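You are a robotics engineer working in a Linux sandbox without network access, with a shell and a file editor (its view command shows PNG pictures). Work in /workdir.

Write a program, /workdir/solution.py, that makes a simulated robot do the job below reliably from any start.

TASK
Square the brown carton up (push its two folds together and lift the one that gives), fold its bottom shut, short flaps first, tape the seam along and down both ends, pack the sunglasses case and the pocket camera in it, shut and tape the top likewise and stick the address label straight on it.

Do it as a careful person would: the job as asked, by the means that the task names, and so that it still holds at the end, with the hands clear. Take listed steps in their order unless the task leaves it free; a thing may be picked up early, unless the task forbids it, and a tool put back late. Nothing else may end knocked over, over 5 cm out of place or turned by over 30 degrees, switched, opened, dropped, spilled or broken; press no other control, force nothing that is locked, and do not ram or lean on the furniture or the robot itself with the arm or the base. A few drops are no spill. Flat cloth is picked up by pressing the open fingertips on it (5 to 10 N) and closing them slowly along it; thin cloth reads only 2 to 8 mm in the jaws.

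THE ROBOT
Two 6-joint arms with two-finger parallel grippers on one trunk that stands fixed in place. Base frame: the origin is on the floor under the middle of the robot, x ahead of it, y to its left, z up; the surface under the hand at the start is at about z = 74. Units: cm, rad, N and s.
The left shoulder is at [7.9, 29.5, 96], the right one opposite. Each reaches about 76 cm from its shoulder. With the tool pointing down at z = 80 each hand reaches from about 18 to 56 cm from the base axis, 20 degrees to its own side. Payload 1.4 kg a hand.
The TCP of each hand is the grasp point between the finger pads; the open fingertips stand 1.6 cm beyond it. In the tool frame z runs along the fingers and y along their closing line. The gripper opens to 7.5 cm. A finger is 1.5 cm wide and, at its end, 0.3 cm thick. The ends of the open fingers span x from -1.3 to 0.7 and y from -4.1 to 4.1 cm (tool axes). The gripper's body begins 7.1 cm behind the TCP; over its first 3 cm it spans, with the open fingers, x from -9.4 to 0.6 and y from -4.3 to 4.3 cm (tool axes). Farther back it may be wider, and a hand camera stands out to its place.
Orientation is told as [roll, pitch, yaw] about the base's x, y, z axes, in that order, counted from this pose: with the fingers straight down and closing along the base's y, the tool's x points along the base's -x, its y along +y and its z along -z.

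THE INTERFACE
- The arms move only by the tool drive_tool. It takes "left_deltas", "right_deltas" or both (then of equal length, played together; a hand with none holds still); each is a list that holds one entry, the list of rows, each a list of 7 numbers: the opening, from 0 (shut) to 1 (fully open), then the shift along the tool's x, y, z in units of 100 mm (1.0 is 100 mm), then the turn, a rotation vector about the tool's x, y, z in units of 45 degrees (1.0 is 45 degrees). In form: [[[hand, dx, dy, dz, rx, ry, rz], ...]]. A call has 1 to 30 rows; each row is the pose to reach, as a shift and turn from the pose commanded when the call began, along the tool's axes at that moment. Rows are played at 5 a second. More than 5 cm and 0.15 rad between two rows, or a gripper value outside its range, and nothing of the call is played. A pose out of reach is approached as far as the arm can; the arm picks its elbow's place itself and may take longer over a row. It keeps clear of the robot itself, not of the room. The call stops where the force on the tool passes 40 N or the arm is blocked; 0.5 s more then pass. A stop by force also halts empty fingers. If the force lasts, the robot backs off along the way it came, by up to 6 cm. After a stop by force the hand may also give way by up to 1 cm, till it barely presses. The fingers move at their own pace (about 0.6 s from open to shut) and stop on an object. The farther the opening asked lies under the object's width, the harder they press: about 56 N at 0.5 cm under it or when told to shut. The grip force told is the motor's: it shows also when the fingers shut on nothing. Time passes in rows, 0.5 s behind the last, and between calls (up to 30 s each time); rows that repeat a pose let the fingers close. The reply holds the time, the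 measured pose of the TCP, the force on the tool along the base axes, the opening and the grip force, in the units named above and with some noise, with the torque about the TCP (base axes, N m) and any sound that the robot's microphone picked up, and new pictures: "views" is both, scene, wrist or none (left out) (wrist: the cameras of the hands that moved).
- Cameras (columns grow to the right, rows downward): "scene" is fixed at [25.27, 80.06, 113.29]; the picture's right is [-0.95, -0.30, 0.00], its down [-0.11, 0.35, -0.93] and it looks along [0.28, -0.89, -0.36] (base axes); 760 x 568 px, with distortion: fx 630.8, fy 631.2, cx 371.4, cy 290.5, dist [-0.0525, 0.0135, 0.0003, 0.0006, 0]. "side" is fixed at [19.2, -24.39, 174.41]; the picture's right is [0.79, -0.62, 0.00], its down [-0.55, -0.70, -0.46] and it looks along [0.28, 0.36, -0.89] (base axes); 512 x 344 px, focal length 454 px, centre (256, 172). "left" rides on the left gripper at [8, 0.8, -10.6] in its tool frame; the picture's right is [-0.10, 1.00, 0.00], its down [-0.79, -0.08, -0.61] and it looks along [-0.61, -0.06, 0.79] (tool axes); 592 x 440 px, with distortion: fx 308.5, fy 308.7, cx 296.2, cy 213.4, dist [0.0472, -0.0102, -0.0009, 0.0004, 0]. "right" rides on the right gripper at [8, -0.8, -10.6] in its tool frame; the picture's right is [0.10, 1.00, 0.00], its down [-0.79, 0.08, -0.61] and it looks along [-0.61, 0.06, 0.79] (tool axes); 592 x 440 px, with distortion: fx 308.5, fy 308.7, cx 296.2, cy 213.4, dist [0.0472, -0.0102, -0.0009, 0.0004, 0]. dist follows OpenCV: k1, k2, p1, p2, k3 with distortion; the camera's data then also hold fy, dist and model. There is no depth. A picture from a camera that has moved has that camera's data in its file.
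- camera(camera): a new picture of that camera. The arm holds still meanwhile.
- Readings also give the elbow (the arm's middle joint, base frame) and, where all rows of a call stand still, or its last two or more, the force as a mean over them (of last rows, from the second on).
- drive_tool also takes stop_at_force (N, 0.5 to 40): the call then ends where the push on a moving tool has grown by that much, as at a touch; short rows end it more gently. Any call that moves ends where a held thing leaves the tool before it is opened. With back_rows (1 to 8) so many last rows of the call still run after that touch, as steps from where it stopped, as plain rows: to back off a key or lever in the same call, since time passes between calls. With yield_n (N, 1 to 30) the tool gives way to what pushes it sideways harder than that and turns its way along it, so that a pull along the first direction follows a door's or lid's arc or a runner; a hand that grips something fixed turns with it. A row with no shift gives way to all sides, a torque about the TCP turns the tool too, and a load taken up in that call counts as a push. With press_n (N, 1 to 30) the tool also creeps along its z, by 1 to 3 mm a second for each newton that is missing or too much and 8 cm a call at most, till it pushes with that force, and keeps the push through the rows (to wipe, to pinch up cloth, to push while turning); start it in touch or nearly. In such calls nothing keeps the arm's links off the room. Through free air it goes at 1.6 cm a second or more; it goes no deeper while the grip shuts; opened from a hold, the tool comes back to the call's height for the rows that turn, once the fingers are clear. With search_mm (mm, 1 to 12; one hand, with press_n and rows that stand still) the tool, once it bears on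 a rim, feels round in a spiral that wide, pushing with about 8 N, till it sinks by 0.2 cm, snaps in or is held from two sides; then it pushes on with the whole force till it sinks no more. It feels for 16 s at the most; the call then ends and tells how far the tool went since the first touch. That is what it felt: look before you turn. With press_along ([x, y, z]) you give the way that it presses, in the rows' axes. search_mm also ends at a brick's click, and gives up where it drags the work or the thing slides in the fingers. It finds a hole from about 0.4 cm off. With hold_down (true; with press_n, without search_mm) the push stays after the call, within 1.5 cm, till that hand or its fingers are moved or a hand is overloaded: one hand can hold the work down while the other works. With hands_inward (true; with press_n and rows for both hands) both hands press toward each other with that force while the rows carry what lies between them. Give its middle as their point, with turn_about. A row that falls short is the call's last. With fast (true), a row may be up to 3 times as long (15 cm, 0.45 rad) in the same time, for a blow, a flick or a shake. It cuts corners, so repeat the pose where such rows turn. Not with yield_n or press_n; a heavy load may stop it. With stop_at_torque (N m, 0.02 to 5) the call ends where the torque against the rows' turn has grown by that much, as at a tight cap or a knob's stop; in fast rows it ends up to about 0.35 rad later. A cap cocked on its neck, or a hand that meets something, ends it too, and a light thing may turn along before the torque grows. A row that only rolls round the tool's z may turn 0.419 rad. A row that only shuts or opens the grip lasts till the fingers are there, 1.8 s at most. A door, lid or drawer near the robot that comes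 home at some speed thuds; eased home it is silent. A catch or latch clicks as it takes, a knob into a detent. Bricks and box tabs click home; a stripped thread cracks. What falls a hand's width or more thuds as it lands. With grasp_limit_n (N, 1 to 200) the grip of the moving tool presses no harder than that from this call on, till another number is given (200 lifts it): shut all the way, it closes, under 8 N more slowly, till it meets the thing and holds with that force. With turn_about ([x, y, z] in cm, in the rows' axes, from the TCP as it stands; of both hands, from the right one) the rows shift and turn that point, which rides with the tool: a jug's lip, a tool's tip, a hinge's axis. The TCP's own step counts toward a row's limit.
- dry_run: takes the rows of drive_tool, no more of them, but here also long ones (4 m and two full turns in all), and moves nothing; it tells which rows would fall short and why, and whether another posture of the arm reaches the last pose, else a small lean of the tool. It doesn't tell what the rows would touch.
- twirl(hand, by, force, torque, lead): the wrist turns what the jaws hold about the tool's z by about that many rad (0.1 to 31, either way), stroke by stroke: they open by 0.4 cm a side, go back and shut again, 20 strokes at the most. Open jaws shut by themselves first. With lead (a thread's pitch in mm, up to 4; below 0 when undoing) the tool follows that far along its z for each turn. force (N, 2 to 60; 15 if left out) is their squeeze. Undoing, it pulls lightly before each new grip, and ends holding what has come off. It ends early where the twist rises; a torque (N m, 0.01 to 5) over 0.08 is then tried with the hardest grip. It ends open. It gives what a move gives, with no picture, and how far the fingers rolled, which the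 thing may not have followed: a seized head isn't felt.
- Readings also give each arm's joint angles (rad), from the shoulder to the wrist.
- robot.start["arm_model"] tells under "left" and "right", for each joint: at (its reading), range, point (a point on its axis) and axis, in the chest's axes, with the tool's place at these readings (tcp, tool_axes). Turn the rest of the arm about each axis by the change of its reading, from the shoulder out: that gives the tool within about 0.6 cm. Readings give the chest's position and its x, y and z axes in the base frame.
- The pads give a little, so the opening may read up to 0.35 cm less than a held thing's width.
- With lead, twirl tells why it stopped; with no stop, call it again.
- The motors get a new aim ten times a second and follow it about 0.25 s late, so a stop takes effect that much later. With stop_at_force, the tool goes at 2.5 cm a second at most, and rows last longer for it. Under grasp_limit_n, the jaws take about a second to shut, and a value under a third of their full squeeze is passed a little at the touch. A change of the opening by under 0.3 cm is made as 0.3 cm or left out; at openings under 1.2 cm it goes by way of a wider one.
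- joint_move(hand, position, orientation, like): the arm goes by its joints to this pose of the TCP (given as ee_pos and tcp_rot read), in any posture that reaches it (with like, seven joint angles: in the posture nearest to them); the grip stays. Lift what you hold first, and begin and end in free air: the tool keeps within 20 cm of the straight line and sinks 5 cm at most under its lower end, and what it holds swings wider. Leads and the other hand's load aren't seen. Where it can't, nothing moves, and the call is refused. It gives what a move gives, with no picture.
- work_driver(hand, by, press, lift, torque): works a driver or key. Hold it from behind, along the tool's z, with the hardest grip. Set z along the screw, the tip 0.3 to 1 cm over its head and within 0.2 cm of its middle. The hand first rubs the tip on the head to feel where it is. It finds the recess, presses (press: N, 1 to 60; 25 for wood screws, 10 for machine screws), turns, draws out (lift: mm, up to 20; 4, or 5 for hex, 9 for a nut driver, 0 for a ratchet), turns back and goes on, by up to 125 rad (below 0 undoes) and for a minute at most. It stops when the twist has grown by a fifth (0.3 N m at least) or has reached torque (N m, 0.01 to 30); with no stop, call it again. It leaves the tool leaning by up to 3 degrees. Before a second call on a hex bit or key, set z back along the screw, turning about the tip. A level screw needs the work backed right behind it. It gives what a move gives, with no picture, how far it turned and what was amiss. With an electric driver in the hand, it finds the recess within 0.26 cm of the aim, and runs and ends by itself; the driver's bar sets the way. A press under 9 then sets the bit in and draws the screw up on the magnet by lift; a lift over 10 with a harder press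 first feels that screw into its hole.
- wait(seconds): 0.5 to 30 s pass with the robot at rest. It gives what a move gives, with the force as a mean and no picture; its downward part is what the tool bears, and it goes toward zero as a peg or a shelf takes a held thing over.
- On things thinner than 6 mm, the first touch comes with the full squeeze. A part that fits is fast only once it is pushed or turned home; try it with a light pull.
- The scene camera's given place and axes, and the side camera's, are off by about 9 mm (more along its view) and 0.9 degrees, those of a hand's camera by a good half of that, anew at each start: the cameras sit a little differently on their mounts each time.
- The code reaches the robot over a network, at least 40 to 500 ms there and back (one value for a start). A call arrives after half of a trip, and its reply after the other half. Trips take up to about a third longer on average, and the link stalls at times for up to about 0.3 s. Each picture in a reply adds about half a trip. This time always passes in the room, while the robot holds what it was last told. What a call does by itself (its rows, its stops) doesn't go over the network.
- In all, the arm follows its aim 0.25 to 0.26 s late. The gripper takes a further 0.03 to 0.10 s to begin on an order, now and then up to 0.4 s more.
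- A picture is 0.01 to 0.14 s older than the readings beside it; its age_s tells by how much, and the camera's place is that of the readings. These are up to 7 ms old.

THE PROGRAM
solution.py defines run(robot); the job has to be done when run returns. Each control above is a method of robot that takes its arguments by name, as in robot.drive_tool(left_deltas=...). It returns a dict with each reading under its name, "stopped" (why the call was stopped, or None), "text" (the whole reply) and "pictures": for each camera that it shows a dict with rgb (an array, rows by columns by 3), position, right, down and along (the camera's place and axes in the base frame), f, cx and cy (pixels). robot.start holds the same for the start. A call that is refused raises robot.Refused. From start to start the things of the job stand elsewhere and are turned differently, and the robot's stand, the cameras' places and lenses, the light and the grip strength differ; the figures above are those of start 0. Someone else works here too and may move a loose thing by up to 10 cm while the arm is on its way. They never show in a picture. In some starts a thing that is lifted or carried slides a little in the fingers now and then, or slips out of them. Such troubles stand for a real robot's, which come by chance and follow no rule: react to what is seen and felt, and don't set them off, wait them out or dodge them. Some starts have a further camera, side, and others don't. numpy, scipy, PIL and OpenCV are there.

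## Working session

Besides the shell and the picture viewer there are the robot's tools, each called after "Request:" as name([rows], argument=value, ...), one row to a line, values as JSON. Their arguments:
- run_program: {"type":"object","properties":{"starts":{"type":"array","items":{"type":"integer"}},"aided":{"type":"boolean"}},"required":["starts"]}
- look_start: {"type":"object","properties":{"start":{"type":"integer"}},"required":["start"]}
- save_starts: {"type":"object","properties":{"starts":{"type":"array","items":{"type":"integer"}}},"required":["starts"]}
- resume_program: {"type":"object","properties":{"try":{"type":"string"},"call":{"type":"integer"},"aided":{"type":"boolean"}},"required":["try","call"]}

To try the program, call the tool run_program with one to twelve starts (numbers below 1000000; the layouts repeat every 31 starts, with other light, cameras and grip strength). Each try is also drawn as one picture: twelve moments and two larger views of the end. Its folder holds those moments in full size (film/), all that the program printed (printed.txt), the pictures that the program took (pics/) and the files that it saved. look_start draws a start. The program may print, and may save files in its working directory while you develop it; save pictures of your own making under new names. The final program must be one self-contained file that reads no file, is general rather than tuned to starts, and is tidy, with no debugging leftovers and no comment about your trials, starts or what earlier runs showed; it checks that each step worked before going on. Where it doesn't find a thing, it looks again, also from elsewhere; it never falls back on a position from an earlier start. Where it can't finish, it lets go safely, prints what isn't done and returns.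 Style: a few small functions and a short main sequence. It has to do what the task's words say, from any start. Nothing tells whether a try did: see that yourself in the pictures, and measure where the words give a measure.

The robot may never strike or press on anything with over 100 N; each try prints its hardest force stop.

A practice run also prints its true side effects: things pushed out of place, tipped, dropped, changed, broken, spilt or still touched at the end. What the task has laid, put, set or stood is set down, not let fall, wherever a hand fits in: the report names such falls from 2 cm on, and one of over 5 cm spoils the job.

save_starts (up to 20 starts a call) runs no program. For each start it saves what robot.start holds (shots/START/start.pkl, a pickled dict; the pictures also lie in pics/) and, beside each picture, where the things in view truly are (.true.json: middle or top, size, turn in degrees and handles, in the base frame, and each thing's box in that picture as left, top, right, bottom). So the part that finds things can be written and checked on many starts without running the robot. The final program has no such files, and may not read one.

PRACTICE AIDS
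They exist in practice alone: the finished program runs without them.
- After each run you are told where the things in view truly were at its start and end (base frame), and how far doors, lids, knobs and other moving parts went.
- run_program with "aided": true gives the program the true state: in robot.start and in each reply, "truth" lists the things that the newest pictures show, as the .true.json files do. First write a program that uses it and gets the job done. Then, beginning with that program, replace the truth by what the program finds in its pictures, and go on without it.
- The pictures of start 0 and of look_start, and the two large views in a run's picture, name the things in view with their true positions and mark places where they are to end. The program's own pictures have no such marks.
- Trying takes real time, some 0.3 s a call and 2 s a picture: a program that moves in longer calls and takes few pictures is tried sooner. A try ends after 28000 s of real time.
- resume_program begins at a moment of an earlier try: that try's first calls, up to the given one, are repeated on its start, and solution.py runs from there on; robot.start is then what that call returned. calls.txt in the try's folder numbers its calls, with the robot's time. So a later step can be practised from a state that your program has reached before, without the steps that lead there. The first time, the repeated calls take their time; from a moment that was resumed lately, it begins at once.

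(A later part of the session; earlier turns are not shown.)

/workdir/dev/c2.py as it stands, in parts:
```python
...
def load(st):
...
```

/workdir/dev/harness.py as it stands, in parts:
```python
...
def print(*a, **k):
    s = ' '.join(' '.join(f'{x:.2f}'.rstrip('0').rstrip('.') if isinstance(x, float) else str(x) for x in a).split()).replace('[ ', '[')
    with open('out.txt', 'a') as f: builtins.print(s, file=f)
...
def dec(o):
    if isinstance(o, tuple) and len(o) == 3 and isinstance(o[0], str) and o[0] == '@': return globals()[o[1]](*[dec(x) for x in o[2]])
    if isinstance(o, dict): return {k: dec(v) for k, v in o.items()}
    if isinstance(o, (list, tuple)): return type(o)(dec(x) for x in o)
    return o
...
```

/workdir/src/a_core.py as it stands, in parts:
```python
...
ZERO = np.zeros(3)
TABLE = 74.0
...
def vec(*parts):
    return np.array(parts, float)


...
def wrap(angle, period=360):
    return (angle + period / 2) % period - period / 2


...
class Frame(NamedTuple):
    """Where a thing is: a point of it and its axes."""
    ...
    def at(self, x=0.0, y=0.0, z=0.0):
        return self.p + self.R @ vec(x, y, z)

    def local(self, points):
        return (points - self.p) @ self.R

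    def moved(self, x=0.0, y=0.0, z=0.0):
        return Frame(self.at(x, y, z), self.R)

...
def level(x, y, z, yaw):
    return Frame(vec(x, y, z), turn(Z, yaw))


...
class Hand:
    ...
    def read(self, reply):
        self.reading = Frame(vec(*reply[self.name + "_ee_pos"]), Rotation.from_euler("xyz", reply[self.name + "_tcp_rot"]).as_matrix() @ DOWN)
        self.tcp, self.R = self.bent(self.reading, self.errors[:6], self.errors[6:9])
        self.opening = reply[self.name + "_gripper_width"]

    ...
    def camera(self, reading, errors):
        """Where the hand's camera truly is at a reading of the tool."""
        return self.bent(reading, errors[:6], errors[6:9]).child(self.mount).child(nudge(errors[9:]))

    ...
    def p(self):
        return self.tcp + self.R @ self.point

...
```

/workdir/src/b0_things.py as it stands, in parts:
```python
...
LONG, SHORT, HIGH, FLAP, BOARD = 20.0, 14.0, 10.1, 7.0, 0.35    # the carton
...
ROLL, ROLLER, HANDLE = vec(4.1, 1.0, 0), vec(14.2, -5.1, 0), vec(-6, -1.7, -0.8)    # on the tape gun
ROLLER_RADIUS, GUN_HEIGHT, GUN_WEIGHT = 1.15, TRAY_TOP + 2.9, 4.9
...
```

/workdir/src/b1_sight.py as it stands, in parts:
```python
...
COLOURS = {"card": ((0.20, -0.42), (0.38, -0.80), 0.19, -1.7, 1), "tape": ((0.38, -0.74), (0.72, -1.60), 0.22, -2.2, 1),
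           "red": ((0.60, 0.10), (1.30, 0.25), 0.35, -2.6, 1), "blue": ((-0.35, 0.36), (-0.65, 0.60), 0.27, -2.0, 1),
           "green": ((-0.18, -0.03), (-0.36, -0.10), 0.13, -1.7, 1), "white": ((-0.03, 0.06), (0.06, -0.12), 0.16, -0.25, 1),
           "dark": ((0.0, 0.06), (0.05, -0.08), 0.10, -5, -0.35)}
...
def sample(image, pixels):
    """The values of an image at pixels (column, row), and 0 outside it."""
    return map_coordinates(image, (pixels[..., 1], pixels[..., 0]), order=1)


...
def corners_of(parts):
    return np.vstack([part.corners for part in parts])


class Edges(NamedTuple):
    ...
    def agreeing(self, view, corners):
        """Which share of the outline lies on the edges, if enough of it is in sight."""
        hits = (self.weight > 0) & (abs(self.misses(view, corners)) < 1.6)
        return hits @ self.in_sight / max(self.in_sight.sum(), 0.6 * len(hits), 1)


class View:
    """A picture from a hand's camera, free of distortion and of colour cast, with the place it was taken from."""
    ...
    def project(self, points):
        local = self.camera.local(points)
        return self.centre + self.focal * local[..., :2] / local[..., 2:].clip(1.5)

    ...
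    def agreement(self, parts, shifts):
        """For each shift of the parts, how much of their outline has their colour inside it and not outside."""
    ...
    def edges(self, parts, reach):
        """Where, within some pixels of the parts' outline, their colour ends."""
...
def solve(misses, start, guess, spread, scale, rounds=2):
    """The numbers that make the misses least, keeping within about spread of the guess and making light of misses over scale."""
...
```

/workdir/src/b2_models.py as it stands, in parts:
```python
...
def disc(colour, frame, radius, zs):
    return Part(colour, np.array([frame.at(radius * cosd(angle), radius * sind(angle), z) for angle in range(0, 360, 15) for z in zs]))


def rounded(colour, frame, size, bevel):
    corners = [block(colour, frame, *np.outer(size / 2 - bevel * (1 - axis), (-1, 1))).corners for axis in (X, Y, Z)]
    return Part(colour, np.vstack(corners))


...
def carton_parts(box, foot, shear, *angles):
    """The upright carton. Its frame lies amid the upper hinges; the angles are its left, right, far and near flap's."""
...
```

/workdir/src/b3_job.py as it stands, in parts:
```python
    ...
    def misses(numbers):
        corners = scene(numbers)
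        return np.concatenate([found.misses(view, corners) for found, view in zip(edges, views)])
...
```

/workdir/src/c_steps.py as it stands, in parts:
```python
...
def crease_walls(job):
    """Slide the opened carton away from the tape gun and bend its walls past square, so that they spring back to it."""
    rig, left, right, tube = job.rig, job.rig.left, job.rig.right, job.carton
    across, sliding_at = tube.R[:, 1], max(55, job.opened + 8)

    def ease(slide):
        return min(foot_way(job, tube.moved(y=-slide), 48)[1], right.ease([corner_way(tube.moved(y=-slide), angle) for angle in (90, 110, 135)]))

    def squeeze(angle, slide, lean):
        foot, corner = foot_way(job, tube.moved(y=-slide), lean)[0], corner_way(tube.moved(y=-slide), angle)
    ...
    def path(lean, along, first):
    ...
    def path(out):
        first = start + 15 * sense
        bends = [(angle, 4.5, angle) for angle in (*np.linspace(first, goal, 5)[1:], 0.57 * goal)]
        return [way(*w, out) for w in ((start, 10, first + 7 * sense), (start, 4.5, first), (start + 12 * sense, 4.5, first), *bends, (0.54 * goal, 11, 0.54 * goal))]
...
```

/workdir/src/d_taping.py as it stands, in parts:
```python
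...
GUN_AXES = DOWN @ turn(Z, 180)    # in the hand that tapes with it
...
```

```bash
cd /workdir && for d in runs/067*; do stat -c '%n %y' $d/seen_062.jpg $d/out.txt | cut -c1-60; done; dev/o 140 067_start4 | awk '/== survey/{f=1} /== square_up/{f=0} f' | tail -28; dev/o 175 067_start17 | awk '/== shift_gun/{k++} k==2' | sed 's/C\[.*//' 
```

```text
runs/067_start17/seen_062.jpg 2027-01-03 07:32:14.016677431 
runs/067_start17/out.txt 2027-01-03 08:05:15.152760992 +0000
runs/067_start4/seen_062.jpg 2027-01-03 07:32:03.936511757 +
runs/067_start4/out.txt 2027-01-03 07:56:34.754689877 +0000
runs/067_start8/seen_062.jpg 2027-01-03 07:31:55.361119433 +
runs/067_start8/out.txt 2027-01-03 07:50:07.820722723 +0000
[81] seen lying carton [45.6 26.4] 0 [3.] q98 err[0.3 -0.1]0
[84] meet L[45. 38.1 74.3]e[0.5 0. 0.1] R[44.9 -0.3 73.9]e[0.7 0.6 0.6] C[46.7,26.9,74.2]y-90t0 lw=2
[85] meet L[45.1 37.2 74.3]e[0.4 -0.1 0. ] R[45. 2.1 74.1]e[0.6 -0.7 0.4] C[46.7,27.1,74.2]y-90t0 lw=2
[86] push 0 9 0.6 L[45. 37. 74.4]e[0.1 0.1 -0. ] R[45.2 2.5 74.3]e[-0.1 -0.4 -0.2] C[46.6,27.2,74.2]y-90t0 lw=2
[87] push 10 14 1.02 L[45. 36.8 74.4]e[0.2 0.3 -0. ] R[44.9 2.8 75.2]e[0.1 -0.5 0.7] C[46.6,27.2,74.4]y-90t1 lw=2
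[88] push 10 23 1.77 L[45. 36.5 74.4]e[0.2 0.6 -0. ] R[45.1 3.2 75.8]e[-0. -1. 0.1] C[46.7,27.3,74.2]y-90t0 lw=7
[89] push 20 23 2.02 L[45. 36.5 74.4]e[0.2 0.6 -0. ] R[45.1 3.7 78. ]e[-0.1 -0.8 0.2] C[46.7,27.3,74.2]y-90t0 lw=16
[90] push 28 19 2.5 L[45. 36.7 74.3]e[0.2 0.5 0. ] R[45.7 4.8 81. ]e[-0.6 -1.2 -1.1] C[46.9,27.2,74.2]y-89t0 lw=31
[91] push 40 11 5.28 L[45. 36.9 74.4]e[0.2 0.2 -0. ] R[46.6 9.5 86. ]e[-1.6 -4.4 -3.8] C[47.2,26.9,74.3]y-87t1 lw=63
[97] seen lying carton [45.5 25.9] 2 [21.] q87 err[0.5 -0.2]1
[101] crease 20.77 0 19 L[45.2 36.3 74.3]e[0. -0. 0.1] R[46.2 5.6 79.1]e[-0.2 -0.5 -0.2] C[46.4,26.6,74.2]y-89t0 fbf=1 lw=21
[102] crease 30.77 0 19 L[45. 35.9 74.3]e[0.2 0.4 0.1] R[46. 6.7 80.9]e[0. -0.4 0.2] C[46.4,26.4,74.2]y-89t0 fbf=1 lw=30
[104] crease 40.77 0 19 L[44.8 35.8 74.3]e[0.4 0.5 0.1] R[46.2 8.9 83.6]e[-0.3 -1. -0.8] C[46.3,26.2,74.2]y-88t0 fbf=1 lw=46
[106] crease 50.77 0 19 L[45. 35.9 74.4]e[0.2 0.4 0. ] R[45.5 10. 84.6]e[0.4 -0.2 -0.1] C[46.2,26.2,74.3]y-90t1 fbf=1 lw=52
[108] crease 55 4 19 L[45.5 32.3 74.4]e[-0.2 0. 0. ] R[45.8 6.8 85. ]e[0.2 -0. 0.1] C[46.5,22.5,74.3]y-90t1 fbf=1 lw=54
[109] crease 55 8 19 L[45.4 28.2 74.3]e[-0. 0.2 0.1] R[46.1 2.7 84.9]e[0. 0.1 0.2] C[46.6,18.4,74.2]y-89t0 fbf=1 lw=54
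[110] crease 55 12 19 L[45.5 24. 74.5]e[-0. 0.3 -0.1] R[46.2 -1.3 85. ]e[0. 0. 0.] C[46.8,14.3,74.3]y-89t1 fbf=1 lw=56
[111] crease 55 12 48 L[45.3 24.4 74.9]e[0.2 -0. -0.5] R[46.2 -1.3 85. ]e[0. 0. 0.] C[46.8,14.7,74.6]y-89t2 fbf=1 lw=54
[112] crease 64.8 12 48 L[45.5 24.6 74.4]e[0. -0.3 -0. ] R[46.3 -0.1 86.2]e[-0.2 0.7 0. ] C[46.9,14.9,74.7]y-89t2 fbf=1 lw=56
[113] crease 74.6 12 48 L[45.5 24.6 74.4]e[-0. -0.3 -0. ] R[46.2 1.7 87.1]e[-0.1 0.7 -0.1] C[46.9,14.9,74.8]y-89t3 fbf=1 lw=64
[114] crease 84.4 12 48 L[45.6 24.6 74.4]e[-0.1 -0.3 -0. ] R[46.2 4. 87.9]e[-0.2 0.3 -0.4] C[46.9,14.9,74.8]y-89t3 fbf=1 lw=76
[115] crease 94.2 12 48 L[45.6 24.6 74.4]e[-0.1 -0.3 -0. ] R[46. 6.7 87.5]e[0. -0.3 -0. ] C[46.9,14.8,74.4]y-89t2 fbf=2 lw=92
[116] crease 104 12 48 L[45.6 24.6 74.4]e[-0.1 -0.3 -0. ] R[45.9 8.5 87.3]e[0. -0.1 -0.2] C[46.8,14.8,74.4]y-89t2 fbf=2 lw=101
[117] steep L[45.6 24.6 74.4]e[-0.1 -0.3 -0. ] R[46.2 8.6 86.7]e[-0.3 -0.3 0.4] C[46.8,14.8,74.3]y-89t1 fbf=1 lw=102
[118] left gone L[45.1 33.9 88.8]e[0.1 0.4 0.2] R[46.2 8.6 86.7]e[-0.3 -0.3 0.4] C[46.8,14.8,74.2]y-89t0 fbf=1 lw=102
[120] pressed L[45.1 33.9 88.8]e[0.1 0.4 0.2] R[45.3 12. 82.9]e[0.5 1.3 0.2] C[46.1,12.7,74.2]y-89t0 fbf=1 lw=135
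[121] released L[45.1 33.9 88.8]e[0.1 0.4 0.2] R[45.9 6.5 87.1]e[0.1 0. 0.4] C[45.7,11.8,74.2]y-89t0 fbf=1 lw=107
[127] seen lying carton [45. 11.1] 1 [93.] q93 err[0.8 -0.3]0
[680] == shift_gun 
[683] seen label [46.3 -18.3] 62 q78 err[-0.2 -0.1]-0
[687] seen carton [37.8 4.3] -36 [3. 92. 84. 105. 86.] q64 err[-0.2 0. ]1
[687] plan right 0 -90 15 0 1.4 25 0 2 54 
[692] at label [46.9, -17.8, 82.7] y-28.0 t0 [82.6, 82.8] R[44.2 -22.2 83.2]e[0.1 -0. -0.4] 
[693] pinched [46.9, -17.8, 83.2] y-28.0 t0 [82.7, 83.7] R[44.1 -22.2 83.2]e[0.2 -0. 0.2]w0.06 
[694] lifted [46.2, -18.0, 96.7] y-28.0 t29 [94.2, 99.1] R[43.9 -22.1 98.5]e[0.4 -0.1 0.5]w0.06 
[700] seen hanging [39.4 2.4] 53 [0. -0. 0. -3. 2. -0.] q70 err[1.4 -1.9]90
[700] hanging [39.6, 2.7, 91.2] y-36.0 t39 [87.9, 94.5] -1.48 37.09 R[37.1 -0.7 93.9]e[-0. 0.1 -0. ]w0.06 
[703] lay [40.7, 4.7, 88.8] y-37.0 t39 [85.5, 92.2] R[38.1 1.4 91.6]e[-0.2 -0.2 -0.3]w0.06 
[704] lay [40.1, 4.2, 87.7] y-37.0 t39 [84.5, 91.0] R[37.6 0.8 90.5]e[-0.1 -0.2 -0.3]w0.06 
[705] lay [40.1, 4.0, 87.0] y-37.0 t28 [84.5, 89.6] R[37.2 0.2 89. ]e[0. -0.1 -0. ]w0.06 
[706] lay [40.2, 3.8, 86.4] y-37.0 t21 [84.5, 88.4] R[37.2 -0.2 87.8]e[-0.1 -0.1 -0.1]w0.06 
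[707] lay [40.0, 3.6, 85.6] y-37.0 t10 [84.5, 86.8] R[36.9 -0.5 86.3]e[0.1 -0. 0.1]w0.06 
[710] pressed [40.0, 3.6, 85.7] y-37.0 t11 [84.4, 86.9] R[36.9 -0.5 86.3]e[0.1 -0. 0.1]w0.06 
[712] let go [39.9, 3.5, 84.9] y-37.0 t9 [84.4, 85.4] R[35.1 -2.9 86. ]e[0.1 -0. 0.5] 
[732] dabbed [39.9, 3.4, 84.5] y-37.0 t0 [84.4, 84.5] 
[735] == stick_label 
```

```bash
cd /workdir && cat dev/m.py && cat > dev/v.py <<'EOF'
import sys,glob,pickle,cv2,numpy as np
sys.path.insert(0,'/workdir/dev')
G={}; exec(compile(''.join(open(f).read() for f in sorted(glob.glob('/workdir/src/*.py')))+open('/workdir/dev/harness.py').read(),'src','exec'),G); G.pop('print'); globals().update(G)
def finds(run):
    f=open(sorted(glob.glob(f'/workdir/runs/{run}*'))[-1]+'/views.pkl','rb')
    while True:
        try: n,what,frame,numbers,share,T,vs=pickle.load(f)
        except EOFError: return
        yield n,what,dec(frame),numbers,share,T,(lambda vs=vs:[mkview(d) for d in vs])
def mkview(d):
    cam=dec(d['camera']); I=Frame(ZERO,np.eye(3))
    hand=type('H',(),dict(mount=I,errors=None,grey=d['grey'],camera=staticmethod(lambda r,e:r)))
    return View(hand,dict(position=cam.p,right=cam.R[:,0],down=cam.R[:,1],along=cam.R[:,2],f=d['focal'][0],fy=d['focal'][1],cx=d['centre'][0],cy=d['centre'][1],rgb=cv2.imdecode(d['jpg'],1)))
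EOF
cat > dev/g1.py <<'EOF'
from v import *
import time
for n,what,frame,num,share,T,vs in finds('067_start17'):
    if what!='carton': continue
    V=vs(); foot=frame.p[2]-TABLE-HIGH; o=[]
    sh=np.array(list(itertools.product((-.5,0,.5),(-.5,0,.5),[0])))
    sc=lambda s: sum(v.agreement(carton_parts(frame,foot,*s),sh) for v in V).max()
    base=sc(num)
    for k in range(1,5):
        o.append(np.int32([sc(np.r_[num[:k],a,num[k+1:]])-base for a in (0,28,53,86)]))
    print(n,np.int32(num[1:]),round(share,2),int(base),*o)
EOF
cd dev && python3 g1.py; grep -h STOP ../runs/06[67]*/out.txt | cut -c1-110 | sed 's/^\[[0-9]*\]//; s/row [0-9]*//' | sort | uniq -c
```

```text
import sys,glob; sys.path.insert(0,'/workdir/dev'); import col, numpy as np
_M={}; exec(''.join(open(f).read() for f in sorted(glob.glob('/workdir/src/*.py'))),_M); globals().update({k:v for k,v in _M.items() if k[0]!='_'})
np.set_printoptions(precision=1, suppress=True, linewidth=250)
def margin(side,p,R): return arm_joints(side,p-R@FINGERTIP,R)
145 [-5 -2 -3 -1] 0.91 97 [ 0 -4 -5 -5] [ 0 -8 -7 -8] [ -4 -20 -16 -16] [ 0  0 -1 -1]
158 [29 -5 -4  0] 0.72 100 [-6  0 -4 -4] [ 1 -8 -7 -7] [ -2 -18 -17 -16] [0 1 0 0]
171 [28 28 -4 -2] 0.88 97 [-5  0 -3 -3] [-9  0 -8 -8] [  0 -15 -16 -17] [ 0 -3  0 -1]
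195 [86 84 -5 -2] 0.88 100 [-2 -1  2  0] [-11 -13   0   0] [ -1 -23 -26 -23] [ 0 -7 -8 -1]
207 [91 85 -2 -3] 0.74 102 [-19 -18 -13   0] [-4  2  1  0] [  0 -20 -28 -17] [ -1 -10 -12 -12]
261 [88 86 52 49] 0.73 117 [-24 -16  -8   0] [-16 -12  -4   0] [-30  -8   0  -1] [-31  -6   0  -3]
345 [90 90 81 83] 0.69 86 [-27  -7   6   1] [ -6 -10  -5   0] [-24  -9  -5   4] [-22  -5  -5   0]
359 [89 88 92 74] 0.96 124 [-12 -17 -19   0] [-34 -34 -14   0] [-57 -54 -29  -8] [ -6 -11 -10   2]
388 [ 9  0  6 -3] 0.9 91 [-1 -3 -4 -4] [ 0 -4 -4 -4] [  3 -18 -17 -17] [ 1  0 -1 -1]
400 [3 0 2 2] 0.82 116 [-1 -6 -7 -7] [  0  -7  -5 -14] [  0 -21 -22 -22] [ -1  -4 -10 -13]
426 [3 2 2 7] 0.88 107 [ 0 -4 -5 -5] [  0  -7  -5 -15] [ -1 -21 -22 -22] [ 0 -4 -5 -8]
451 [0 4 4 7] 0.81 105 [ 0 -3 -4 -4] [ -5  -7  -8 -16] [ -2 -21 -22 -21] [ 0 -2 -4 -8]
463 [ 8  0  4 -2] 0.88 93 [-1 -2 -3 -3] [ 0 -5 -5 -5] [  3 -18 -17 -17] [-1  0 -1 -1]
476 [32  2  4 -2] 0.78 98 [-7  0 -2 -2] [-4 -8 -8 -8] [  0 -21 -21 -22] [ 0 -2 -2 -2]
489 [31 31  4 -3] 0.87 89 [-5  0 -1 -1] [-9  1 -6 -6] [  0 -19 -20 -21] [ 0 -6 -6 -5]
513 [88 87  4 -4] 0.8 107 [-13  -8   0   0] [-17 -12   1   0] [  0 -27 -37 -26] [  0  -8 -12  -4]
525 [91 81  5 -3] 0.78 109 [-27 -17  -9   0] [-8  1  2  0] [  0 -20 -26 -19] [ -1 -19 -22 -12]
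577 [88 81 51 54] 0.6 113 [-25 -11   0   0] [-17  -9   0   0] [-29  -6   0  -3] [-32  -3   0   5]
580 [92 80 51 53] 0.53 169 [-42 -26   2   2] [-24 -20  -1   0] [-60 -14   0  -8] [-62 -10   0  -2]
687 [ 92  84 105  85] 0.64 132 [-28 -21 -12   6] [-23  -9  -3   0] [-48 -28  -8   4] [-29 -13 -14   0]
      1  STOP stopped in  (left hand): the force on the tool passed its limit at 43 N (the readings are from
      1  STOP stopped in  (left hand): the force on the tool passed its limit at 44 N (the readings are from
      1  STOP stopped in  (left hand): the force on the tool passed its limit at 45 N (the readings are from
      1  STOP stopped in  (left hand): the force on the tool passed its limit at 46 N (the readings are from
      1  STOP stopped in  (left hand): the force on the tool passed its limit at 47 N (the readings are from
      1  STOP stopped in  (left hand): the force on the tool passed its limit at 48 N (the readings are from
      2  STOP stopped in  (right hand): the force on the tool passed its limit at 40 N (the readings are fro
      2  STOP stopped in  (right hand): the held thing left the tool; the commanded pose is now the measured
```

```bash
cd /workdir/dev && cat > g2.py <<'EOF'
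from v import *
runs=['066_start29','066_start14','067_start17','067_start4','067_start8']
D=[(r,*x) for r in runs for x in finds(r) if x[0]<(450 if '67' in r else 200) or '17' in r or x[1]=='tape gun']
# gun model parameters
def gun(g,u0,u1,v0,v1,h,r,z,b): 
    return [rounded('blue',g.moved((u0+u1)/2,(v0+v1)/2,0),vec(u1-u0,v1-v0,2*h),b),disc('blue',g.moved(*ROLL),r,(z,))]
S=[(fr,vs()) for r,n,w,fr,num,sh,T,vs in D if w=='tape gun']
print(len(S))
p=vec(-15.35,-2.5,-2.8,-0.6,1.6,3.8,2.4,0.2); x=np.r_[p,np.ravel([[*fr.p[:2],fr.yaw] for fr,_ in S])]; g=x.copy(); sp=np.r_[[.3]*8,[1,1,3]*len(S)]
def P(x,k): return gun(level(*x[8+3*k:10+3*k],GUN_HEIGHT,x[10+3*k]),*x[:8])
for reach in (5,4,3):
    E=[[v.edges(P(x,k),reach) for v in V[-1:]] for k,(_,V) in enumerate(S)]
    print(np.round([E[k][0].agreeing(V[-1],corners_of(P(x,k))) for k,(_,V) in enumerate(S)],2).tolist())
    x=solve(lambda x:np.concatenate([E[k][0].misses(V[-1],corners_of(P(x,k))) for k,(_,V) in enumerate(S)]),x,g,sp,reach/4)
    print(np.round(x[:8],2).tolist())
for dark in (-1.7,-2.1,-2.5):
    COLOURS['card']=(*COLOURS['card'][:3],dark,1); o=[]
    for r,n,w,fr,num,sh,T,vs in D:
        if w=='carton':
            PP=carton_parts(fr,fr.p[2]-TABLE-HIGH,*num); o.append(max(v.edges(PP,3).agreeing(v,corners_of(PP)) for v in vs()))
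    print(dark,np.round(np.percentile(o,[0,10,25,50]),2).tolist())
EOF
python3 g2.py; grep -h "seen tape gun" ../runs/067_start17/out.txt | head -3; ./sv 0.7 067_start17:577 067_start17:687 067_start17:264 067_start4:62
```

```text
25
[0.6499999761581421, 0.6399999856948853, 0.41999998688697815, 0.6100000143051147, 0.6800000071525574, 0.6200000047683716, 0.5, 0.5299999713897705, 0.6200000047683716, 0.6000000238418579, 0.4399999976158142, 0.5299999713897705, 0.46000000834465027, 0.5099999904632568, 0.47999998927116394, 0.5299999713897705, 0.7599999904632568, 0.6100000143051147, 0.6700000166893005, 0.49000000953674316, 0.6399999856948853, 0.9399999976158142, 0.6700000166893005, 0.5400000214576721, 0.6899999976158142]
[-14.95, -1.8, -2.79, -0.61, 1.67, 3.57, 2.46, 0.41]
[1.0, 1.0, 0.9700000286102295, 0.9700000286102295, 1.0, 1.0, 0.9700000286102295, 1.0, 1.0, 1.0, 0.9700000286102295, 0.9599999785423279, 0.9700000286102295, 0.9700000286102295, 0.9700000286102295, 0.9700000286102295, 0.7599999904632568, 1.0, 0.9599999785423279, 0.9700000286102295, 0.9700000286102295, 1.0, 1.0, 0.9700000286102295, 0.9700000286102295]
[-14.9, -1.75, -2.77, -0.62, 1.67, 3.56, 2.49, 0.38]
[1.0, 1.0, 0.9700000286102295, 0.9800000190734863, 0.9900000095367432, 1.0, 0.9800000190734863, 1.0, 1.0, 1.0, 0.9700000286102295, 0.9700000286102295, 0.9700000286102295, 0.9700000286102295, 0.9700000286102295, 0.9700000286102295, 0.7799999713897705, 1.0, 0.9599999785423279, 0.9700000286102295, 0.9800000190734863, 1.0, 1.0, 0.9700000286102295, 0.9700000286102295]
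[-14.9, -1.75, -2.76, -0.62, 1.67, 3.56, 2.5, 0.38]
-1.7 [0.55, 0.59, 0.68, 0.77]
-2.1 [0.55, 0.59, 0.69, 0.77]
-2.5 [0.55, 0.6, 0.68, 0.77]
[62] seen tape gun [42.3 40.9] 4 q61 err[-0.8 0.1]-0
[65] seen tape gun [42.4 40.9] 5 q65 err[-0.7 0.1]1
[246] seen tape gun [42.4 40.9] 4 q65 err[-0.3 0.5]0
```

View /workdir/tmp/m.png

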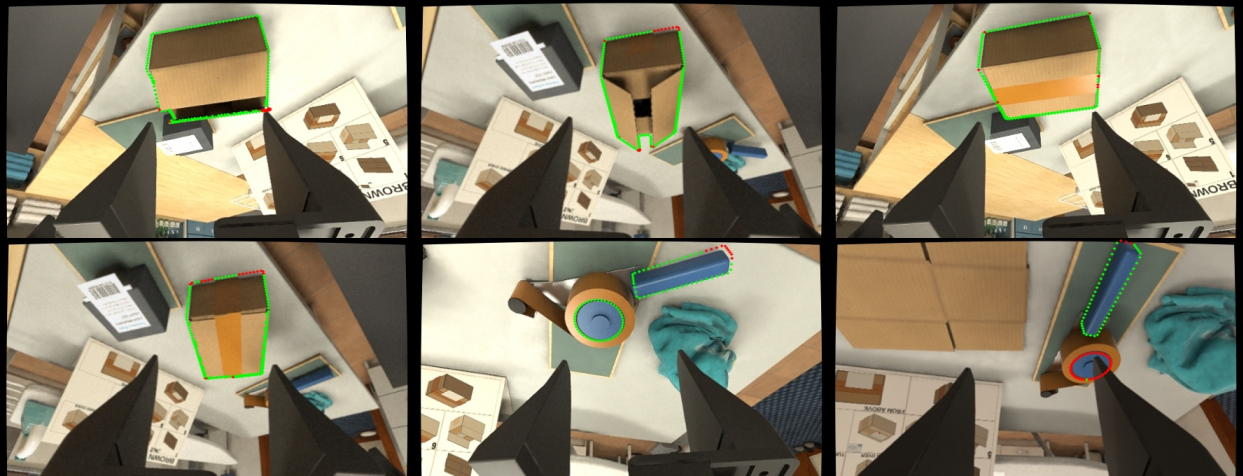

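```bash
cd /workdir/dev && cat > g3.py <<'EOF'
from v import *
for r in ['067_start17','067_start4','067_start8']:
  for n,w,fr,num,sh,T,vs in finds(r):
    if w=='carton' and num[3]>70 and fr.yaw<-20:
        for v in vs()[:2]:
            b=cv2.blur(v.shade[...,0]-v.shade[...,1],(3,3)); o=[]
            for y,z in [(-10.35,-d) for d in (8,7,6,5,4,3,2,1)]+[(y,0.35) for y in range(-9,10,3)]+[(10.35,-d) for d in (1,3,5)]:
                s=lambda xs: np.median(sample(b,v.project(np.array([fr.at(x,y,z) for x in xs]))))
                o.append(int(100*(s((-1.5,-1,1,1.5))-s((-5,-4,4,5)))))
            print(r[4:],n,o[:8],o[8:15],o[15:],np.int32(fr.local(v.camera.p)))
EOF
python3 g3.py; cd ..; dev/o 150 067_start17 | awk '/== fold_long_flaps/{k++} /== tape_seam/{if(k==2)k++} k==2' | sed 's/C\[.*t90//' | head -60 | cut -c1-100
```

```text
start17 345 [5, 0, 0, -7, -10, -7, 25, 63] [38, 80, 85, 83, 78, 72, 54] [19, -32, -2] [-34   4  24]
start17 345 [2, 2, 9, 32, 38, 40, 47, 55] [79, 79, 82, 80, 81, 79, 79] [77, 78, 80] [  0 -30  24]
start17 687 [-6, -17, -46, -48, -41, 0, 42, 85] [86, 83, 80, 70, 54, 25, -5] [-2, -4, 0] [-31   2  31]
start17 687 [26, 24, 31, 29, 28, 23, 26, 27] [82, 83, 84, 82, 81, 80, 92] [83, 80, 80] [ -2 -36  30]
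start4 360 [0, 0, 0, 0, 0, -28, -25, 3] [76, 55, 26, -3, -11, -5, 4] [1, 0, -1] [-24 -11  23]
start4 360 [-2, 1, 0, 0, 0, 0, -7, -17] [18, 73, 94, 93, 90, 84, 73] [72, 65, 48] [  8 -44  24]
start8 385 [0, 0, 0, 0, 0, -2, -4, 0] [49, 0, 0, 5, 3, 0, 0] [0, 0, -8] [-26 -18  24]
start8 385 [0, 0, -1, 0, 3, 10, 19, 23] [25, 15, 20, 72, 57, 0, -2] [-2, 25, 8] [ 11 -47  24]
[574] == fold_long_flaps  btf=53 ftf=49 ltf=88 lw=88 rtf=89
[577] seen carton [37.5 3.9] -37 [4. 88. 82. 52. 55.] q60 err[0. 0.]-1
[580] seen carton [37.4 3.9] -37 [4. 93. 81. 51. 53.] q53 err[-0.1 0. ]-0
[584] seen tape gun [36.8 44.3] -54 q47 err[-0.3 0.6]0
[587] seen tape gun [36.9 44.3] -53 q75 err[-0.2 0.6]1
[592] gun gripped L[31.9 48. 75.7]e[0. 0.1 -0. ]w2.18  btf=53 ftf=49 ltf=88 lw=88 rtf=89
[599] flaps held L[39.9 19.9 92.3]e[-0.4 -0.1 -0.3]w2.18 R[32.6 -2.5 84. ]e[0.7 0.7 1.3] g[0.2 0. -0
[604] -1 1.15 45 [-0. -0.7 0.7] g[0.2 0.1 -0.2]  RIP
[605] 1.67 0.69 43.33 [-0.2 0.9 0.6] g[0.1 -0.2 -0.2]  RIP
[606] 4.33 0.69 41.67 [-0. 4. 0.5] g[0.1 -0.2 -0.1]  RIP
[607] 7 0.69 40 [-0.2 6.8 0.4] g[0.2 -0.2 -0. ]  RIP
[608] 8 0.69 38 [-0.2 7.7 0.4] g[0.2 -0.3 -0. ] 
[609] 9 0.69 38 [-0.1 8.8 0.4] g[0.2 -0.2 -0. ]  RIP
[610] 10 0.69 38 [0. 9.8 0.4] g[0.2 -0.3 -0.1] 
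[611] 11 0.69 38 [0. 10.9 0.4] g[0.1 -0.3 -0. ]  RIP
[612] 12 0.69 38 [-0.5 13.5 -2.4] g[0.3 -0.2 -0.1] 
[613] 13.82 -1.91 33 [0.4 13.9 -2.5] g[0.3 -0.2 -0.2] 
[614] 13.52 -2.21 30 [-0.3 12.5 -2.3] g[0.5 0.1 -0.2] 
[615] 12.49 -3.71 30 [0.1 12.4 -3.5] g[0.5 0.2 -0.2]  RIP
[616] 12.4 -5.51 30 [0.1 12.4 -5.4] g[0.4 0.2 -0.1] 
[617] heard rip, snap, rip
[617] 12.39 -5.51 40 [0.2 12.4 -5.9] g[0.4 0.2 -0.3]  RIP
[622] held beside L[46.8 15.7 88.5]e[-0.4 0. 0.5]w2.18 R[42.1 0.2 84.1]e[-0.1 0.2 1. ] g[0.2 -0.2 -0
[623] heard snap
[624] -11.5 -4.5 80 [0. -10.3 -5. ] g[-0. -0.2 -0.7] 
[625] -10.26 -4.5 80 [0.1 -10.2 -4.4] g[-0. -0.2 -0.7]  RIP
[626] -10.2 -2.5 80 [-0.1 -10.1 -2.6] g[-0.1 -0.1 -0.6]  RIP
[627] -10.2 -0.8 80 [-0.2 -10.2 -0.9] g[-0.1 -0.2 -0.7] 
[628] -10.2 2 80 [-0. -10.1 2. ] g[0.1 0.1 -0.8] 
[629] -8 2 77 [0.5 -8. 2.5] g[-0. -0.1 -0.8] 
[632] -8 1.15 75 [-0.2 -7.7 1.1] g[0.1 0. -0.5]  RIP
[633] -5.5 1.06 69.17 [-0.1 -5.9 1. ] g[0.1 -0.1 -0.4]  RIP
[634] -3 1.06 63.33 [-0.2 -3. 0.9] g[0.1 -0.1 -0.3]  RIP
[635] -0.5 1.06 57.5 [-0.3 -0.7 0.8] g[0.1 -0.2 -0.2]  RIP
[636] 2 1.06 51.67 [-0.2 1.9 0.7] g[0.1 -0.2 -0.2]  RIP
[637] 4.5 1.06 45.83 [-0.2 4.4 0.6] g[0.1 -0.2 -0.1]  RIP
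[638] 7 1.06 40 [-0.2 7.1 0.5] g[0.1 -0.2 -0.1]  RIP
[639] 8 1.06 38 [-0.1 8. 0.5] g[0.2 -0.2 -0. ] 
[640] 9 1.06 38 [-0. 8.9 0.5] g[0.1 -0.2 -0. ]  RIP
[641] 10 1.06 38 [0. 10.1 0.5] g[0.2 -0.2 -0. ]  RIP
[642] 11 1.06 38 [0.1 11. 0.5] g[0.2 -0.2 -0. ] 
[643] 12 1.06 38 [-0.2 13.4 -1.5] g[0.3 -0.1 -0.2] 
[644] 13.67 -1.88 33 [0.5 13.4 -2.2] g[0.3 -0.2 -0.2] 
[645] 13.37 -2.18 30 [-0.1 12.5 -2. ] g[0.5 0.1 -0.2]  RIP
[646] 12.47 -3.68 30 [0.1 12.4 -3.4] g[0.5 0.1 -0.2] 
[647] 12.39 -5.48 30 [0.3 12.4 -5.4] g[0.5 0.2 -0.2]  RIP
[648] heard snap, rip
[648] 12.38 -5.48 40 [-0. 12.3 -5.9] g[0.5 0.2 -0.3]  RIP
[653] heard snap
[660] gun released L[31.8 48. 82.4]e[0.1 0.1 0.3]  btf=90 ftf=90 ltf=90 lw=88 rtf=90
```

```bash
cd /workdir && dev/sv 0.9 067_start4:360 067_start8:385; for s in 4 8; do dev/o 150 067_start$s | awk '/held beside/{k++} /== tape_seam/{if(k==1)k++} k==1' | sed 's/C\[.*t90//' | head -9 | cut -c1-130; done
```

```text
[317] held beside L[49.8 23.1 94.9]e[-0.2 -0.1 0.6]w2.18 R[43.1 9.1 90.7]e[-0. 0. 0.9] g[0.4 0.1 -0.5]  btf=-1 ftf=2 lw=87
[319] -11.5 -4.5 80 [0.1 -9.9 -4.6] g[0.2 0.1 -0.8] 
[320] -9.91 -4.5 80 [-0.1 -9.7 -4.6] g[0.2 0.1 -0.8] 
[321] -9.68 -2.5 80 [-0.4 -9.6 -3.4] g[0.1 0.1 -0.8] 
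[322] -9.68 -0.8 80 [-0.1 -9.7 -1.1] g[0.1 0.1 -0.8] 
[323] -9.68 2 80 [0.3 -9.6 2.4] g[0.3 0.2 -0.7] 
[324] -7.48 2 77 [-0.2 -7.3 2.2] g[0.2 0.2 -0.7] 
[327] -7.48 1.15 75 [-0.2 -7.5 1.4] g[0.3 0.2 -0.5]  RIP
[328] -4.58 1.43 68 [-0.2 -5.1 1.3] g[0.3 0.1 -0.4]  RIP
[338] held beside L[55.5 22. 95.1]e[-0.2 0.2 0.4]w2.17 R[47.7 9.3 90.9]e[0.1 -0.1 0.6] g[-0.9 -0.8 -0.6]  btf=-1 ftf=2 lw=87
[340] -11.5 -4.5 80 [0.2 -10.4 -4.4] g[-1.3 -0.4 -0.6] 
[341] -10.45 -4.5 80 [0.1 -10.3 -4.4] g[-1.4 -0.5 -0.6] 
[342] -10.27 -2.5 80 [-0.4 -10.2 -3.2] g[-1.4 -0.5 -0.6] 
[343] -10.27 -0.8 80 [-0.2 -10.3 -1.1] g[-1.3 -0.5 -0.6] 
[344] -10.27 2 80 [0.1 -10.2 2.2] g[-1.2 -0.4 -0.6] 
[345] -8.07 2 77 [-0.2 -8. 1.9] g[-1.2 -0.3 -0.6] 
[348] -8.07 1.15 75 [-0.2 -8.1 1.3] g[-1.2 -0.5 -0.3]  RIP
[349] -5.56 1.28 69.17 [0. -6.5 1.3] g[-1.3 -0.6 -0.3] 
```

View /workdir/tmp/m.png

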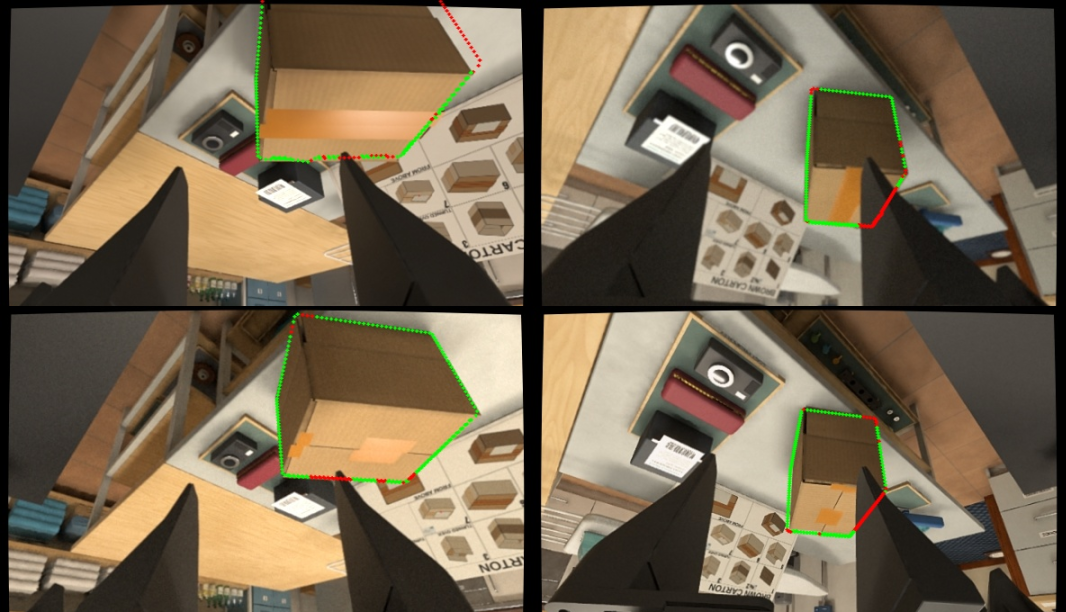

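```bash
cd /workdir/dev && cat > g4.py <<'EOF'
from v import *
def stream(run,name):
    f=open(sorted(glob.glob(f'/workdir/runs/{run}*'))[-1]+'/'+name,'rb')
    while True:
        try: yield pickle.load(f)
        except EOFError: return
def show(run,ns):
    R=dict(stream(run,'replies.pkl'))
    for n,st in stream(run,'state.pkl'):
        if n not in ns or 'left_ee_pos' not in R[n]: continue
        st=dec(st); T=st['T']; h=st['hands'][0]; box=st['job']['carton']; c=T['brown carton']; r=R[n]
        tb=level(*c['centre'],box.yaw+wrap(c['yaw']+90-box.yaw,180)); tb=tb.moved(-7.175*np.sign(box.local(tb.p)[0]),0,5.05)
        g=T['blue tape gun']; fresh={t['name'] for t in r.get('truth') or []}
        p=h['tcp']+h['R']@h['point']; GR=h['R']@GUN_AXES; gc=p-GR@ROLLER; B=box.R.T@GR
        print(n,'roller',box.local(p),'gun',box.local(gc),'true',tb.local(vec(*g['centre'])) if 'blue tape gun' in fresh else '-','box',box.local(tb.p)[:2],round(tb.yaw-box.yaw),'slope',round(np.degrees(np.arctan2(-B[2,0],-B[1,0]))),'ax',np.degrees(B[1:,2]).round(),'tg',round(wrap(g['yaw']-tb.yaw+90)),g['tilt'],'F',vec(*r['left_contact_force'])@box.R,r.get('heard') or '')
if __name__=='__main__': show(sys.argv[1],eval(sys.argv[2]))
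EOF
python3 g4.py 067_start4 '[300,302,318,319,320,321,322,323,327]'; python3 g4.py 067_start8 '[*range(318,326),339,340,341,342,*range(348,354)]'; python3 g4.py 067_start17 '[623,624,625,626]'
```

```text
300 roller [-0.3  0.7  1.6] gun [-0.2  7.7 14.9] true [-0.8  6.7 14.7] box [0.6 1.1] -2 slope 43 ax [ 0. -0.] tg 3 90 F [-0.2 -1.3  0.6] 
302 roller [-0.   6.8  1.5] gun [ 0.  14.5 14.4] true [-0.8 13.6 14.3] box [0.6 1.1] -2 slope 39 ax [ 1. -0.] tg 2 90 F [ 0.3 -1.   1.9] rip
318 roller [  0.3 -14.4  -3.5] gun [ -0.  -16.8  11.4] true [  0.2 -18.8  10.5] box [0.5 2.4] -2 slope 80 ax [ 0. -1.] tg 10 91 F [-0.6 -0.1 -4.5] 
319 roller [ 0.1 -9.9 -4.2] gun [ -0.1 -13.1  10.6] true [ -0.  -15.4   9.8] box [0.5 2.4] -2 slope 82 ax [-1. -1.] tg 15 92 F [-0.8 -2.7 -4.1] 
320 roller [-0.1 -9.7 -4.2] gun [ -0.4 -12.3  10.7] true [ -0.3 -14.6   9.9] box [0.5 2.4] -2 slope 80 ax [-0. -1.] tg 10 91 F [-0.5 -4.8 -5. ] 
321 roller [-0.4 -9.6 -2.9] gun [ -0.4 -12.2  12. ] true [ -0.3 -14.5  11.2] box [0.5 2.4] -2 slope 80 ax [0. 0.] tg 2 90 F [ 0.2 -3.1 -5.2] 
322 roller [-0.1 -9.7 -0.7] gun [ -0.1 -12.2  14.2] true [ -0.1 -14.5  13.4] box [0.5 2.4] -2 slope 80 ax [ 0. -0.] tg 3 90 F [-0.1 -1.7 -4.8] 
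323 roller [ 0.3 -9.6  2.8] gun [ -0.  -12.2  17.7] true [  0.1 -14.2  17. ] box [0.5 2.4] -2 slope 80 ax [ 0. -1.] tg 11 92 F [ 0.  -0.1 -5.3] 
327 roller [-0.2 -7.5  1.9] gun [-0.2 -8.8 16.9] true [ -0.2 -10.9  16.4] box [0.5 2.4] -2 slope 75 ax [-0. -0.] tg 6 91 F [-0.9 -1.2  1.9] rip
318 roller [ 0.2 -1.   3.4] gun [-0.   5.2 17.1] true [ 0.6  4.9 16.7] box [-0.9 -0.8] -1 slope 46 ax [ 0. -1.] tg 6 94 F [ 0.   0.5 -4.4] 
321 roller [-0.  -0.7  1.6] gun [-0.2  5.4 15.4] true [ 0.6  4.8 15.2] box [-0.9 -0.8] -1 slope 46 ax [ 0. -1.] tg 6 94 F [0.2 0.7 2.9] 
322 roller [-0.4  0.7  1.6] gun [-0.3  7.7 15. ] true [ 0.5  7.1 14.7] box [-0.9 -0.8] -1 slope 43 ax [1. 0.] tg 4 93 F [-0.4 -2.   2.6] rip
323 roller [-0.3  3.7  1.6] gun [-0.2 11.1 14.8] true [ 0.6 10.5 14.4] box [-0.9 -0.8] -1 slope 41 ax [1. 0.] tg 4 92 F [-0.5 -1.3  0.7] rip
324 roller [0.  6.7 1.7] gun [ 0.1 14.5 14.6] true [ 0.9 14.  14.2] box [-0.9 -0.8] -1 slope 39 ax [ 1. -0.] tg 4 93 F [0.  0.5 1.8] rip
325 roller [-0.   7.9  1.7] gun [ 0.  16.2 14.3] true [ 0.8 15.6 13.9] box [-0.9 -0.8] -1 slope 37 ax [ 1. -0.] tg 4 92 F [-0.6 -2.1  1.5] 
339 roller [  0.5 -14.1  -3.5] gun [  0.2 -16.7  11.4] true [  1.4 -17.8  10.8] box [-1.2  0.3] -2 slope 80 ax [-0. -1.] tg 24 94 F [-0.2  0.5 -3.4] 
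340 roller [  0.2 -10.4  -3.9] gun [ -0.1 -13.6  10.8] true [  1.  -15.2  10.2] box [-1.2  0.3] -2 slope 82 ax [-1. -2.] tg 33 94 F [-0.7 -4.9 -4.1] 
341 roller [  0.1 -10.3  -4. ] gun [ -0.4 -13.1  10.9] true [  0.8 -14.8  10.3] box [-1.2  0.3] -2 slope 81 ax [-0. -2.] tg 28 95 F [-0.9 -2.8 -5.2] 
342 roller [ -0.4 -10.2  -2.8] gun [ -0.6 -12.9  12.1] true [  0.6 -14.5  11.5] box [-1.2  0.3] -2 slope 80 ax [ 0. -1.] tg 20 93 F [ 0.1 -4.3 -5.4] 
348 roller [-0.2 -8.1  1.7] gun [-0.3 -9.5 16.8] true [  0.7 -11.1  16.5] box [-1.1  0.4] -2 slope 75 ax [ 0. -0.] tg 16 94 F [-1.  -0.8  2. ] rip
349 roller [ 0.  -6.5  1.7] gun [-0.  -6.  16.8] true [ 1.  -7.7 16.5] box [-1.1  0.4] -2 slope 68 ax [ 1. -0.] tg 10 94 F [-0.1 -1.2  2.1] 
350 roller [-0.1 -3.6  1.7] gun [-0.1 -1.5 16.7] true [ 0.9 -3.2 16.4] box [-1.1  0.4] -2 slope 62 ax [ 1. -0.] tg 7 93 F [-0.3 -1.7  2.3] 
351 roller [-0.2 -0.9  1.7] gun [-0.1  2.8 16.3] true [ 0.8  1.1 16. ] box [-1.1  0.4] -2 slope 56 ax [1. 0.] tg 6 93 F [-1.  -1.3  1.6] 
352 roller [-0.   1.8  1.7] gun [ 0.1  6.9 15.9] true [ 0.9  5.2 15.6] box [-1.1  0.4] -2 slope 51 ax [1. 0.] tg 5 93 F [-0.5 -1.1  3.3] 
353 roller [-0.   4.6  1.7] gun [ 0.  11.  15.3] true [ 0.9  9.4 15. ] box [-1.1  0.4] -2 slope 45 ax [1. 0.] tg 5 93 F [-0.9 -2.   1. ] snap
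623 roller [  0.4 -14.3  -3.9] gun [  0.1 -16.7  11. ] true [  0.  -17.9  10.5] box [0.3 1.5] 0 slope 79 ax [ 0. -1.] tg 11 92 F [-0.4  0.6 -3.5] snap
624 roller [  0.  -10.3  -4.6] gun [ -0.1 -13.2  10.2] true [ -0.3 -14.9   9.8] box [0.3 1.5] 0 slope 81 ax [-1. -1.] tg 11 91 F [ 0.4 -3.  -5.3] 
625 roller [  0.1 -10.2  -4. ] gun [ -0.1 -12.7  10.9] true [ -0.3 -14.4  10.5] box [0.3 1.5] 0 slope 80 ax [ 0. -1.] tg 10 92 F [ 1.7 -4.6 -4.8] rip
626 roller [ -0.1 -10.1  -2.2] gun [ -0.4 -12.6  12.7] true [ -0.6 -14.3  12.5] box [0.3 1.5] 0 slope 80 ax [ 0. -1.] tg 10 92 F [ 0.4 -4.3 -4.1] rip
```

```bash
cd /workdir && dev/o 150 067_start4 | awk '/== fold_long_flaps/{k++} /held beside/{if(k==1)k++} k==1' | sed 's/ btf.*lw=87//' | cut -c1-140 | grep -v '\] [0-9]* 1.[0-9]* 38'; dev/o 150 067_start17 | awk '/held beside/{k++} k==1' | head -7 | cut -c1-110; python3 - <<'EOF'
import pickle,numpy as np
print([np.round(pickle.load(open(f'/workdir/shots/{n}/start.pkl','rb'))['pictures']['scene']['position']).astype(int).tolist() for n in range(0,31,2)])
EOF
```

```text
[254] == fold_long_flaps C[35.8,19.0,86.1]y-140t90 bbf=52 fbf=53 ftf=1 lbf=89 lw=87
[257] seen tape gun [50.8 52.2] -2 q62 err[0.7 0.4]1
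[260] seen tape gun [50.9 52.2] -2 q76 err[0.7 0.4]1
[265] gun gripped L[45.1 50.7 75.6]e[0. 0. 0.1]w2.18 C[35.8,19.0,86.1]y-140t90 bbf=52 fbf=53 ftf=1 lbf=89 lw=87
[271] gun released L[40.9 59.7 81.8]e[0.4 0.2 0.9] C[35.8,19.0,86.1]y-140t90 bbf=52 fbf=53 ftf=1 lbf=89 lw=87
[273] == shift_gun C[35.8,19.0,86.1]y-140t90 bbf=52 fbf=53 ftf=1 lbf=89 lw=87
[276] seen carton [39.2 13.3] -47 [-5. 87. 82. 51. 59.] q77 err[0.4 0.4]3
[279] seen tape gun [45.9 56.3] -56 q45 err[0.7 0.7]-1
[282] seen tape gun [45.9 56.3] -56 q51 err[0.8 0.6]-1
[287] gun gripped L[41. 60.2 75.8]e[0.1 0.1 -0.1]w2.18 C[35.8,19.0,86.1]y-140t90 bbf=52 fbf=53 ftf=1 lbf=89 lw=87
[294] flaps held L[44.3 28.9 98.7]e[-0.4 -0.2 -0.1]w2.18 R[33. 7.4 90.6]e[1.1 1.1 1.1] g[0.3 0.3 -0.3] C[35.8,19.0,86.1]y-139t90 ftf=2 lw=87
[299] -1 1.15 45 [0.1 -0.5 1.2] g[0.3 0. -0.2] C[35.7,19.0,86.1]y-139t90 RIP
[300] 1.67 1.16 43.33 [-0.3 0.7 1.1] g[0.3 -0.1 -0.2] C[35.7,19.0,86.1]y-139t90
[301] 4.33 1.16 41.67 [-0.2 3.9 1.1] g[0.3 -0.1 -0.2] C[35.7,19.0,86.1]y-139t90 RIP
[302] 7 1.16 40 [-0. 6.8 1. ] g[0.3 -0.1 -0.1] C[35.7,19.0,86.1]y-139t90 RIP
[307] 13.06 -1.33 33 [0.2 12.7 -1.4] g[0.4 0. -0.2] C[35.7,19.0,86.1]y-139t90
[308] 12.76 -1.63 30 [-0.1 11.8 -1.4] g[0.5 0.3 -0.3] C[35.7,19.0,86.1]y-139t90 RIP
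[309] 11.83 -3.13 30 [0.1 11.8 -2.8] g[0.5 0.3 -0.3] C[35.7,19.0,86.1]y-139t90 RIP
[310] 11.81 -4.93 30 [0.1 11.8 -4.8] g[0.6 0.4 -0.3] C[35.7,19.0,86.1]y-139t90 RIP
[311] 11.78 -4.93 40 [-0. 11.7 -5.4] g[0.6 0.4 -0.4] C[35.7,19.0,86.1]y-139t90
[312] heard snap
[312] 11.78 -4.93 48 [-0. 11.8 -5.2] g[0.6 0.4 -0.4] C[35.7,19.0,86.1]y-139t90
[302] held beside L[48.9 14.1 94.9]e[-0.2 -0.2 0.7]w2.18 R[43.4 -0.1 91. ]e[-0. 0. 0.6] g[0.2 -0.1 -0.3] C[35.
[304] -11.5 -4.5 80 [-0.4 -9.7 -5.2] g[-0.1 -0.1 -0.7] C[35.6,10.2,86.1]y-133t90
[305] -9.67 -4.5 80 [-0.3 -9.4 -5. ] g[-0.3 -0.2 -0.7] C[35.6,10.2,86.1]y-133t90
[306] -9.42 -2.5 80 [-0.2 -9.4 -3. ] g[-0.3 -0.2 -0.7] C[35.6,10.2,86.1]y-133t90 RIP
[307] -9.42 -0.8 80 [0.1 -9.4 -0.9] g[-0.2 -0.2 -0.7] C[35.6,10.2,86.1]y-133t90
[308] -9.42 2 80 [0.3 -9.3 2.3] g[-0. -0. -0.7] C[35.6,10.2,86.1]y-133t90
[309] -7.22 2 77 [0.5 -6.8 2.6] g[-0.1 -0. -0.7] C[35.6,10.2,86.1]y-133t90
[[25, 80, 113], [6, -78, 114], [29, 83, 121], [-7, -73, 112], [-8, 104, 125], [18, 72, 128], [-16, 96, 119], [25, 72, 118], [29, 66, 120], [49, 73, 114], [18, 66, 120], [10, 78, 127], [10, 80, 123], [8, 76, 124], [-3, 102, 127], [7, 62, 106]]
```

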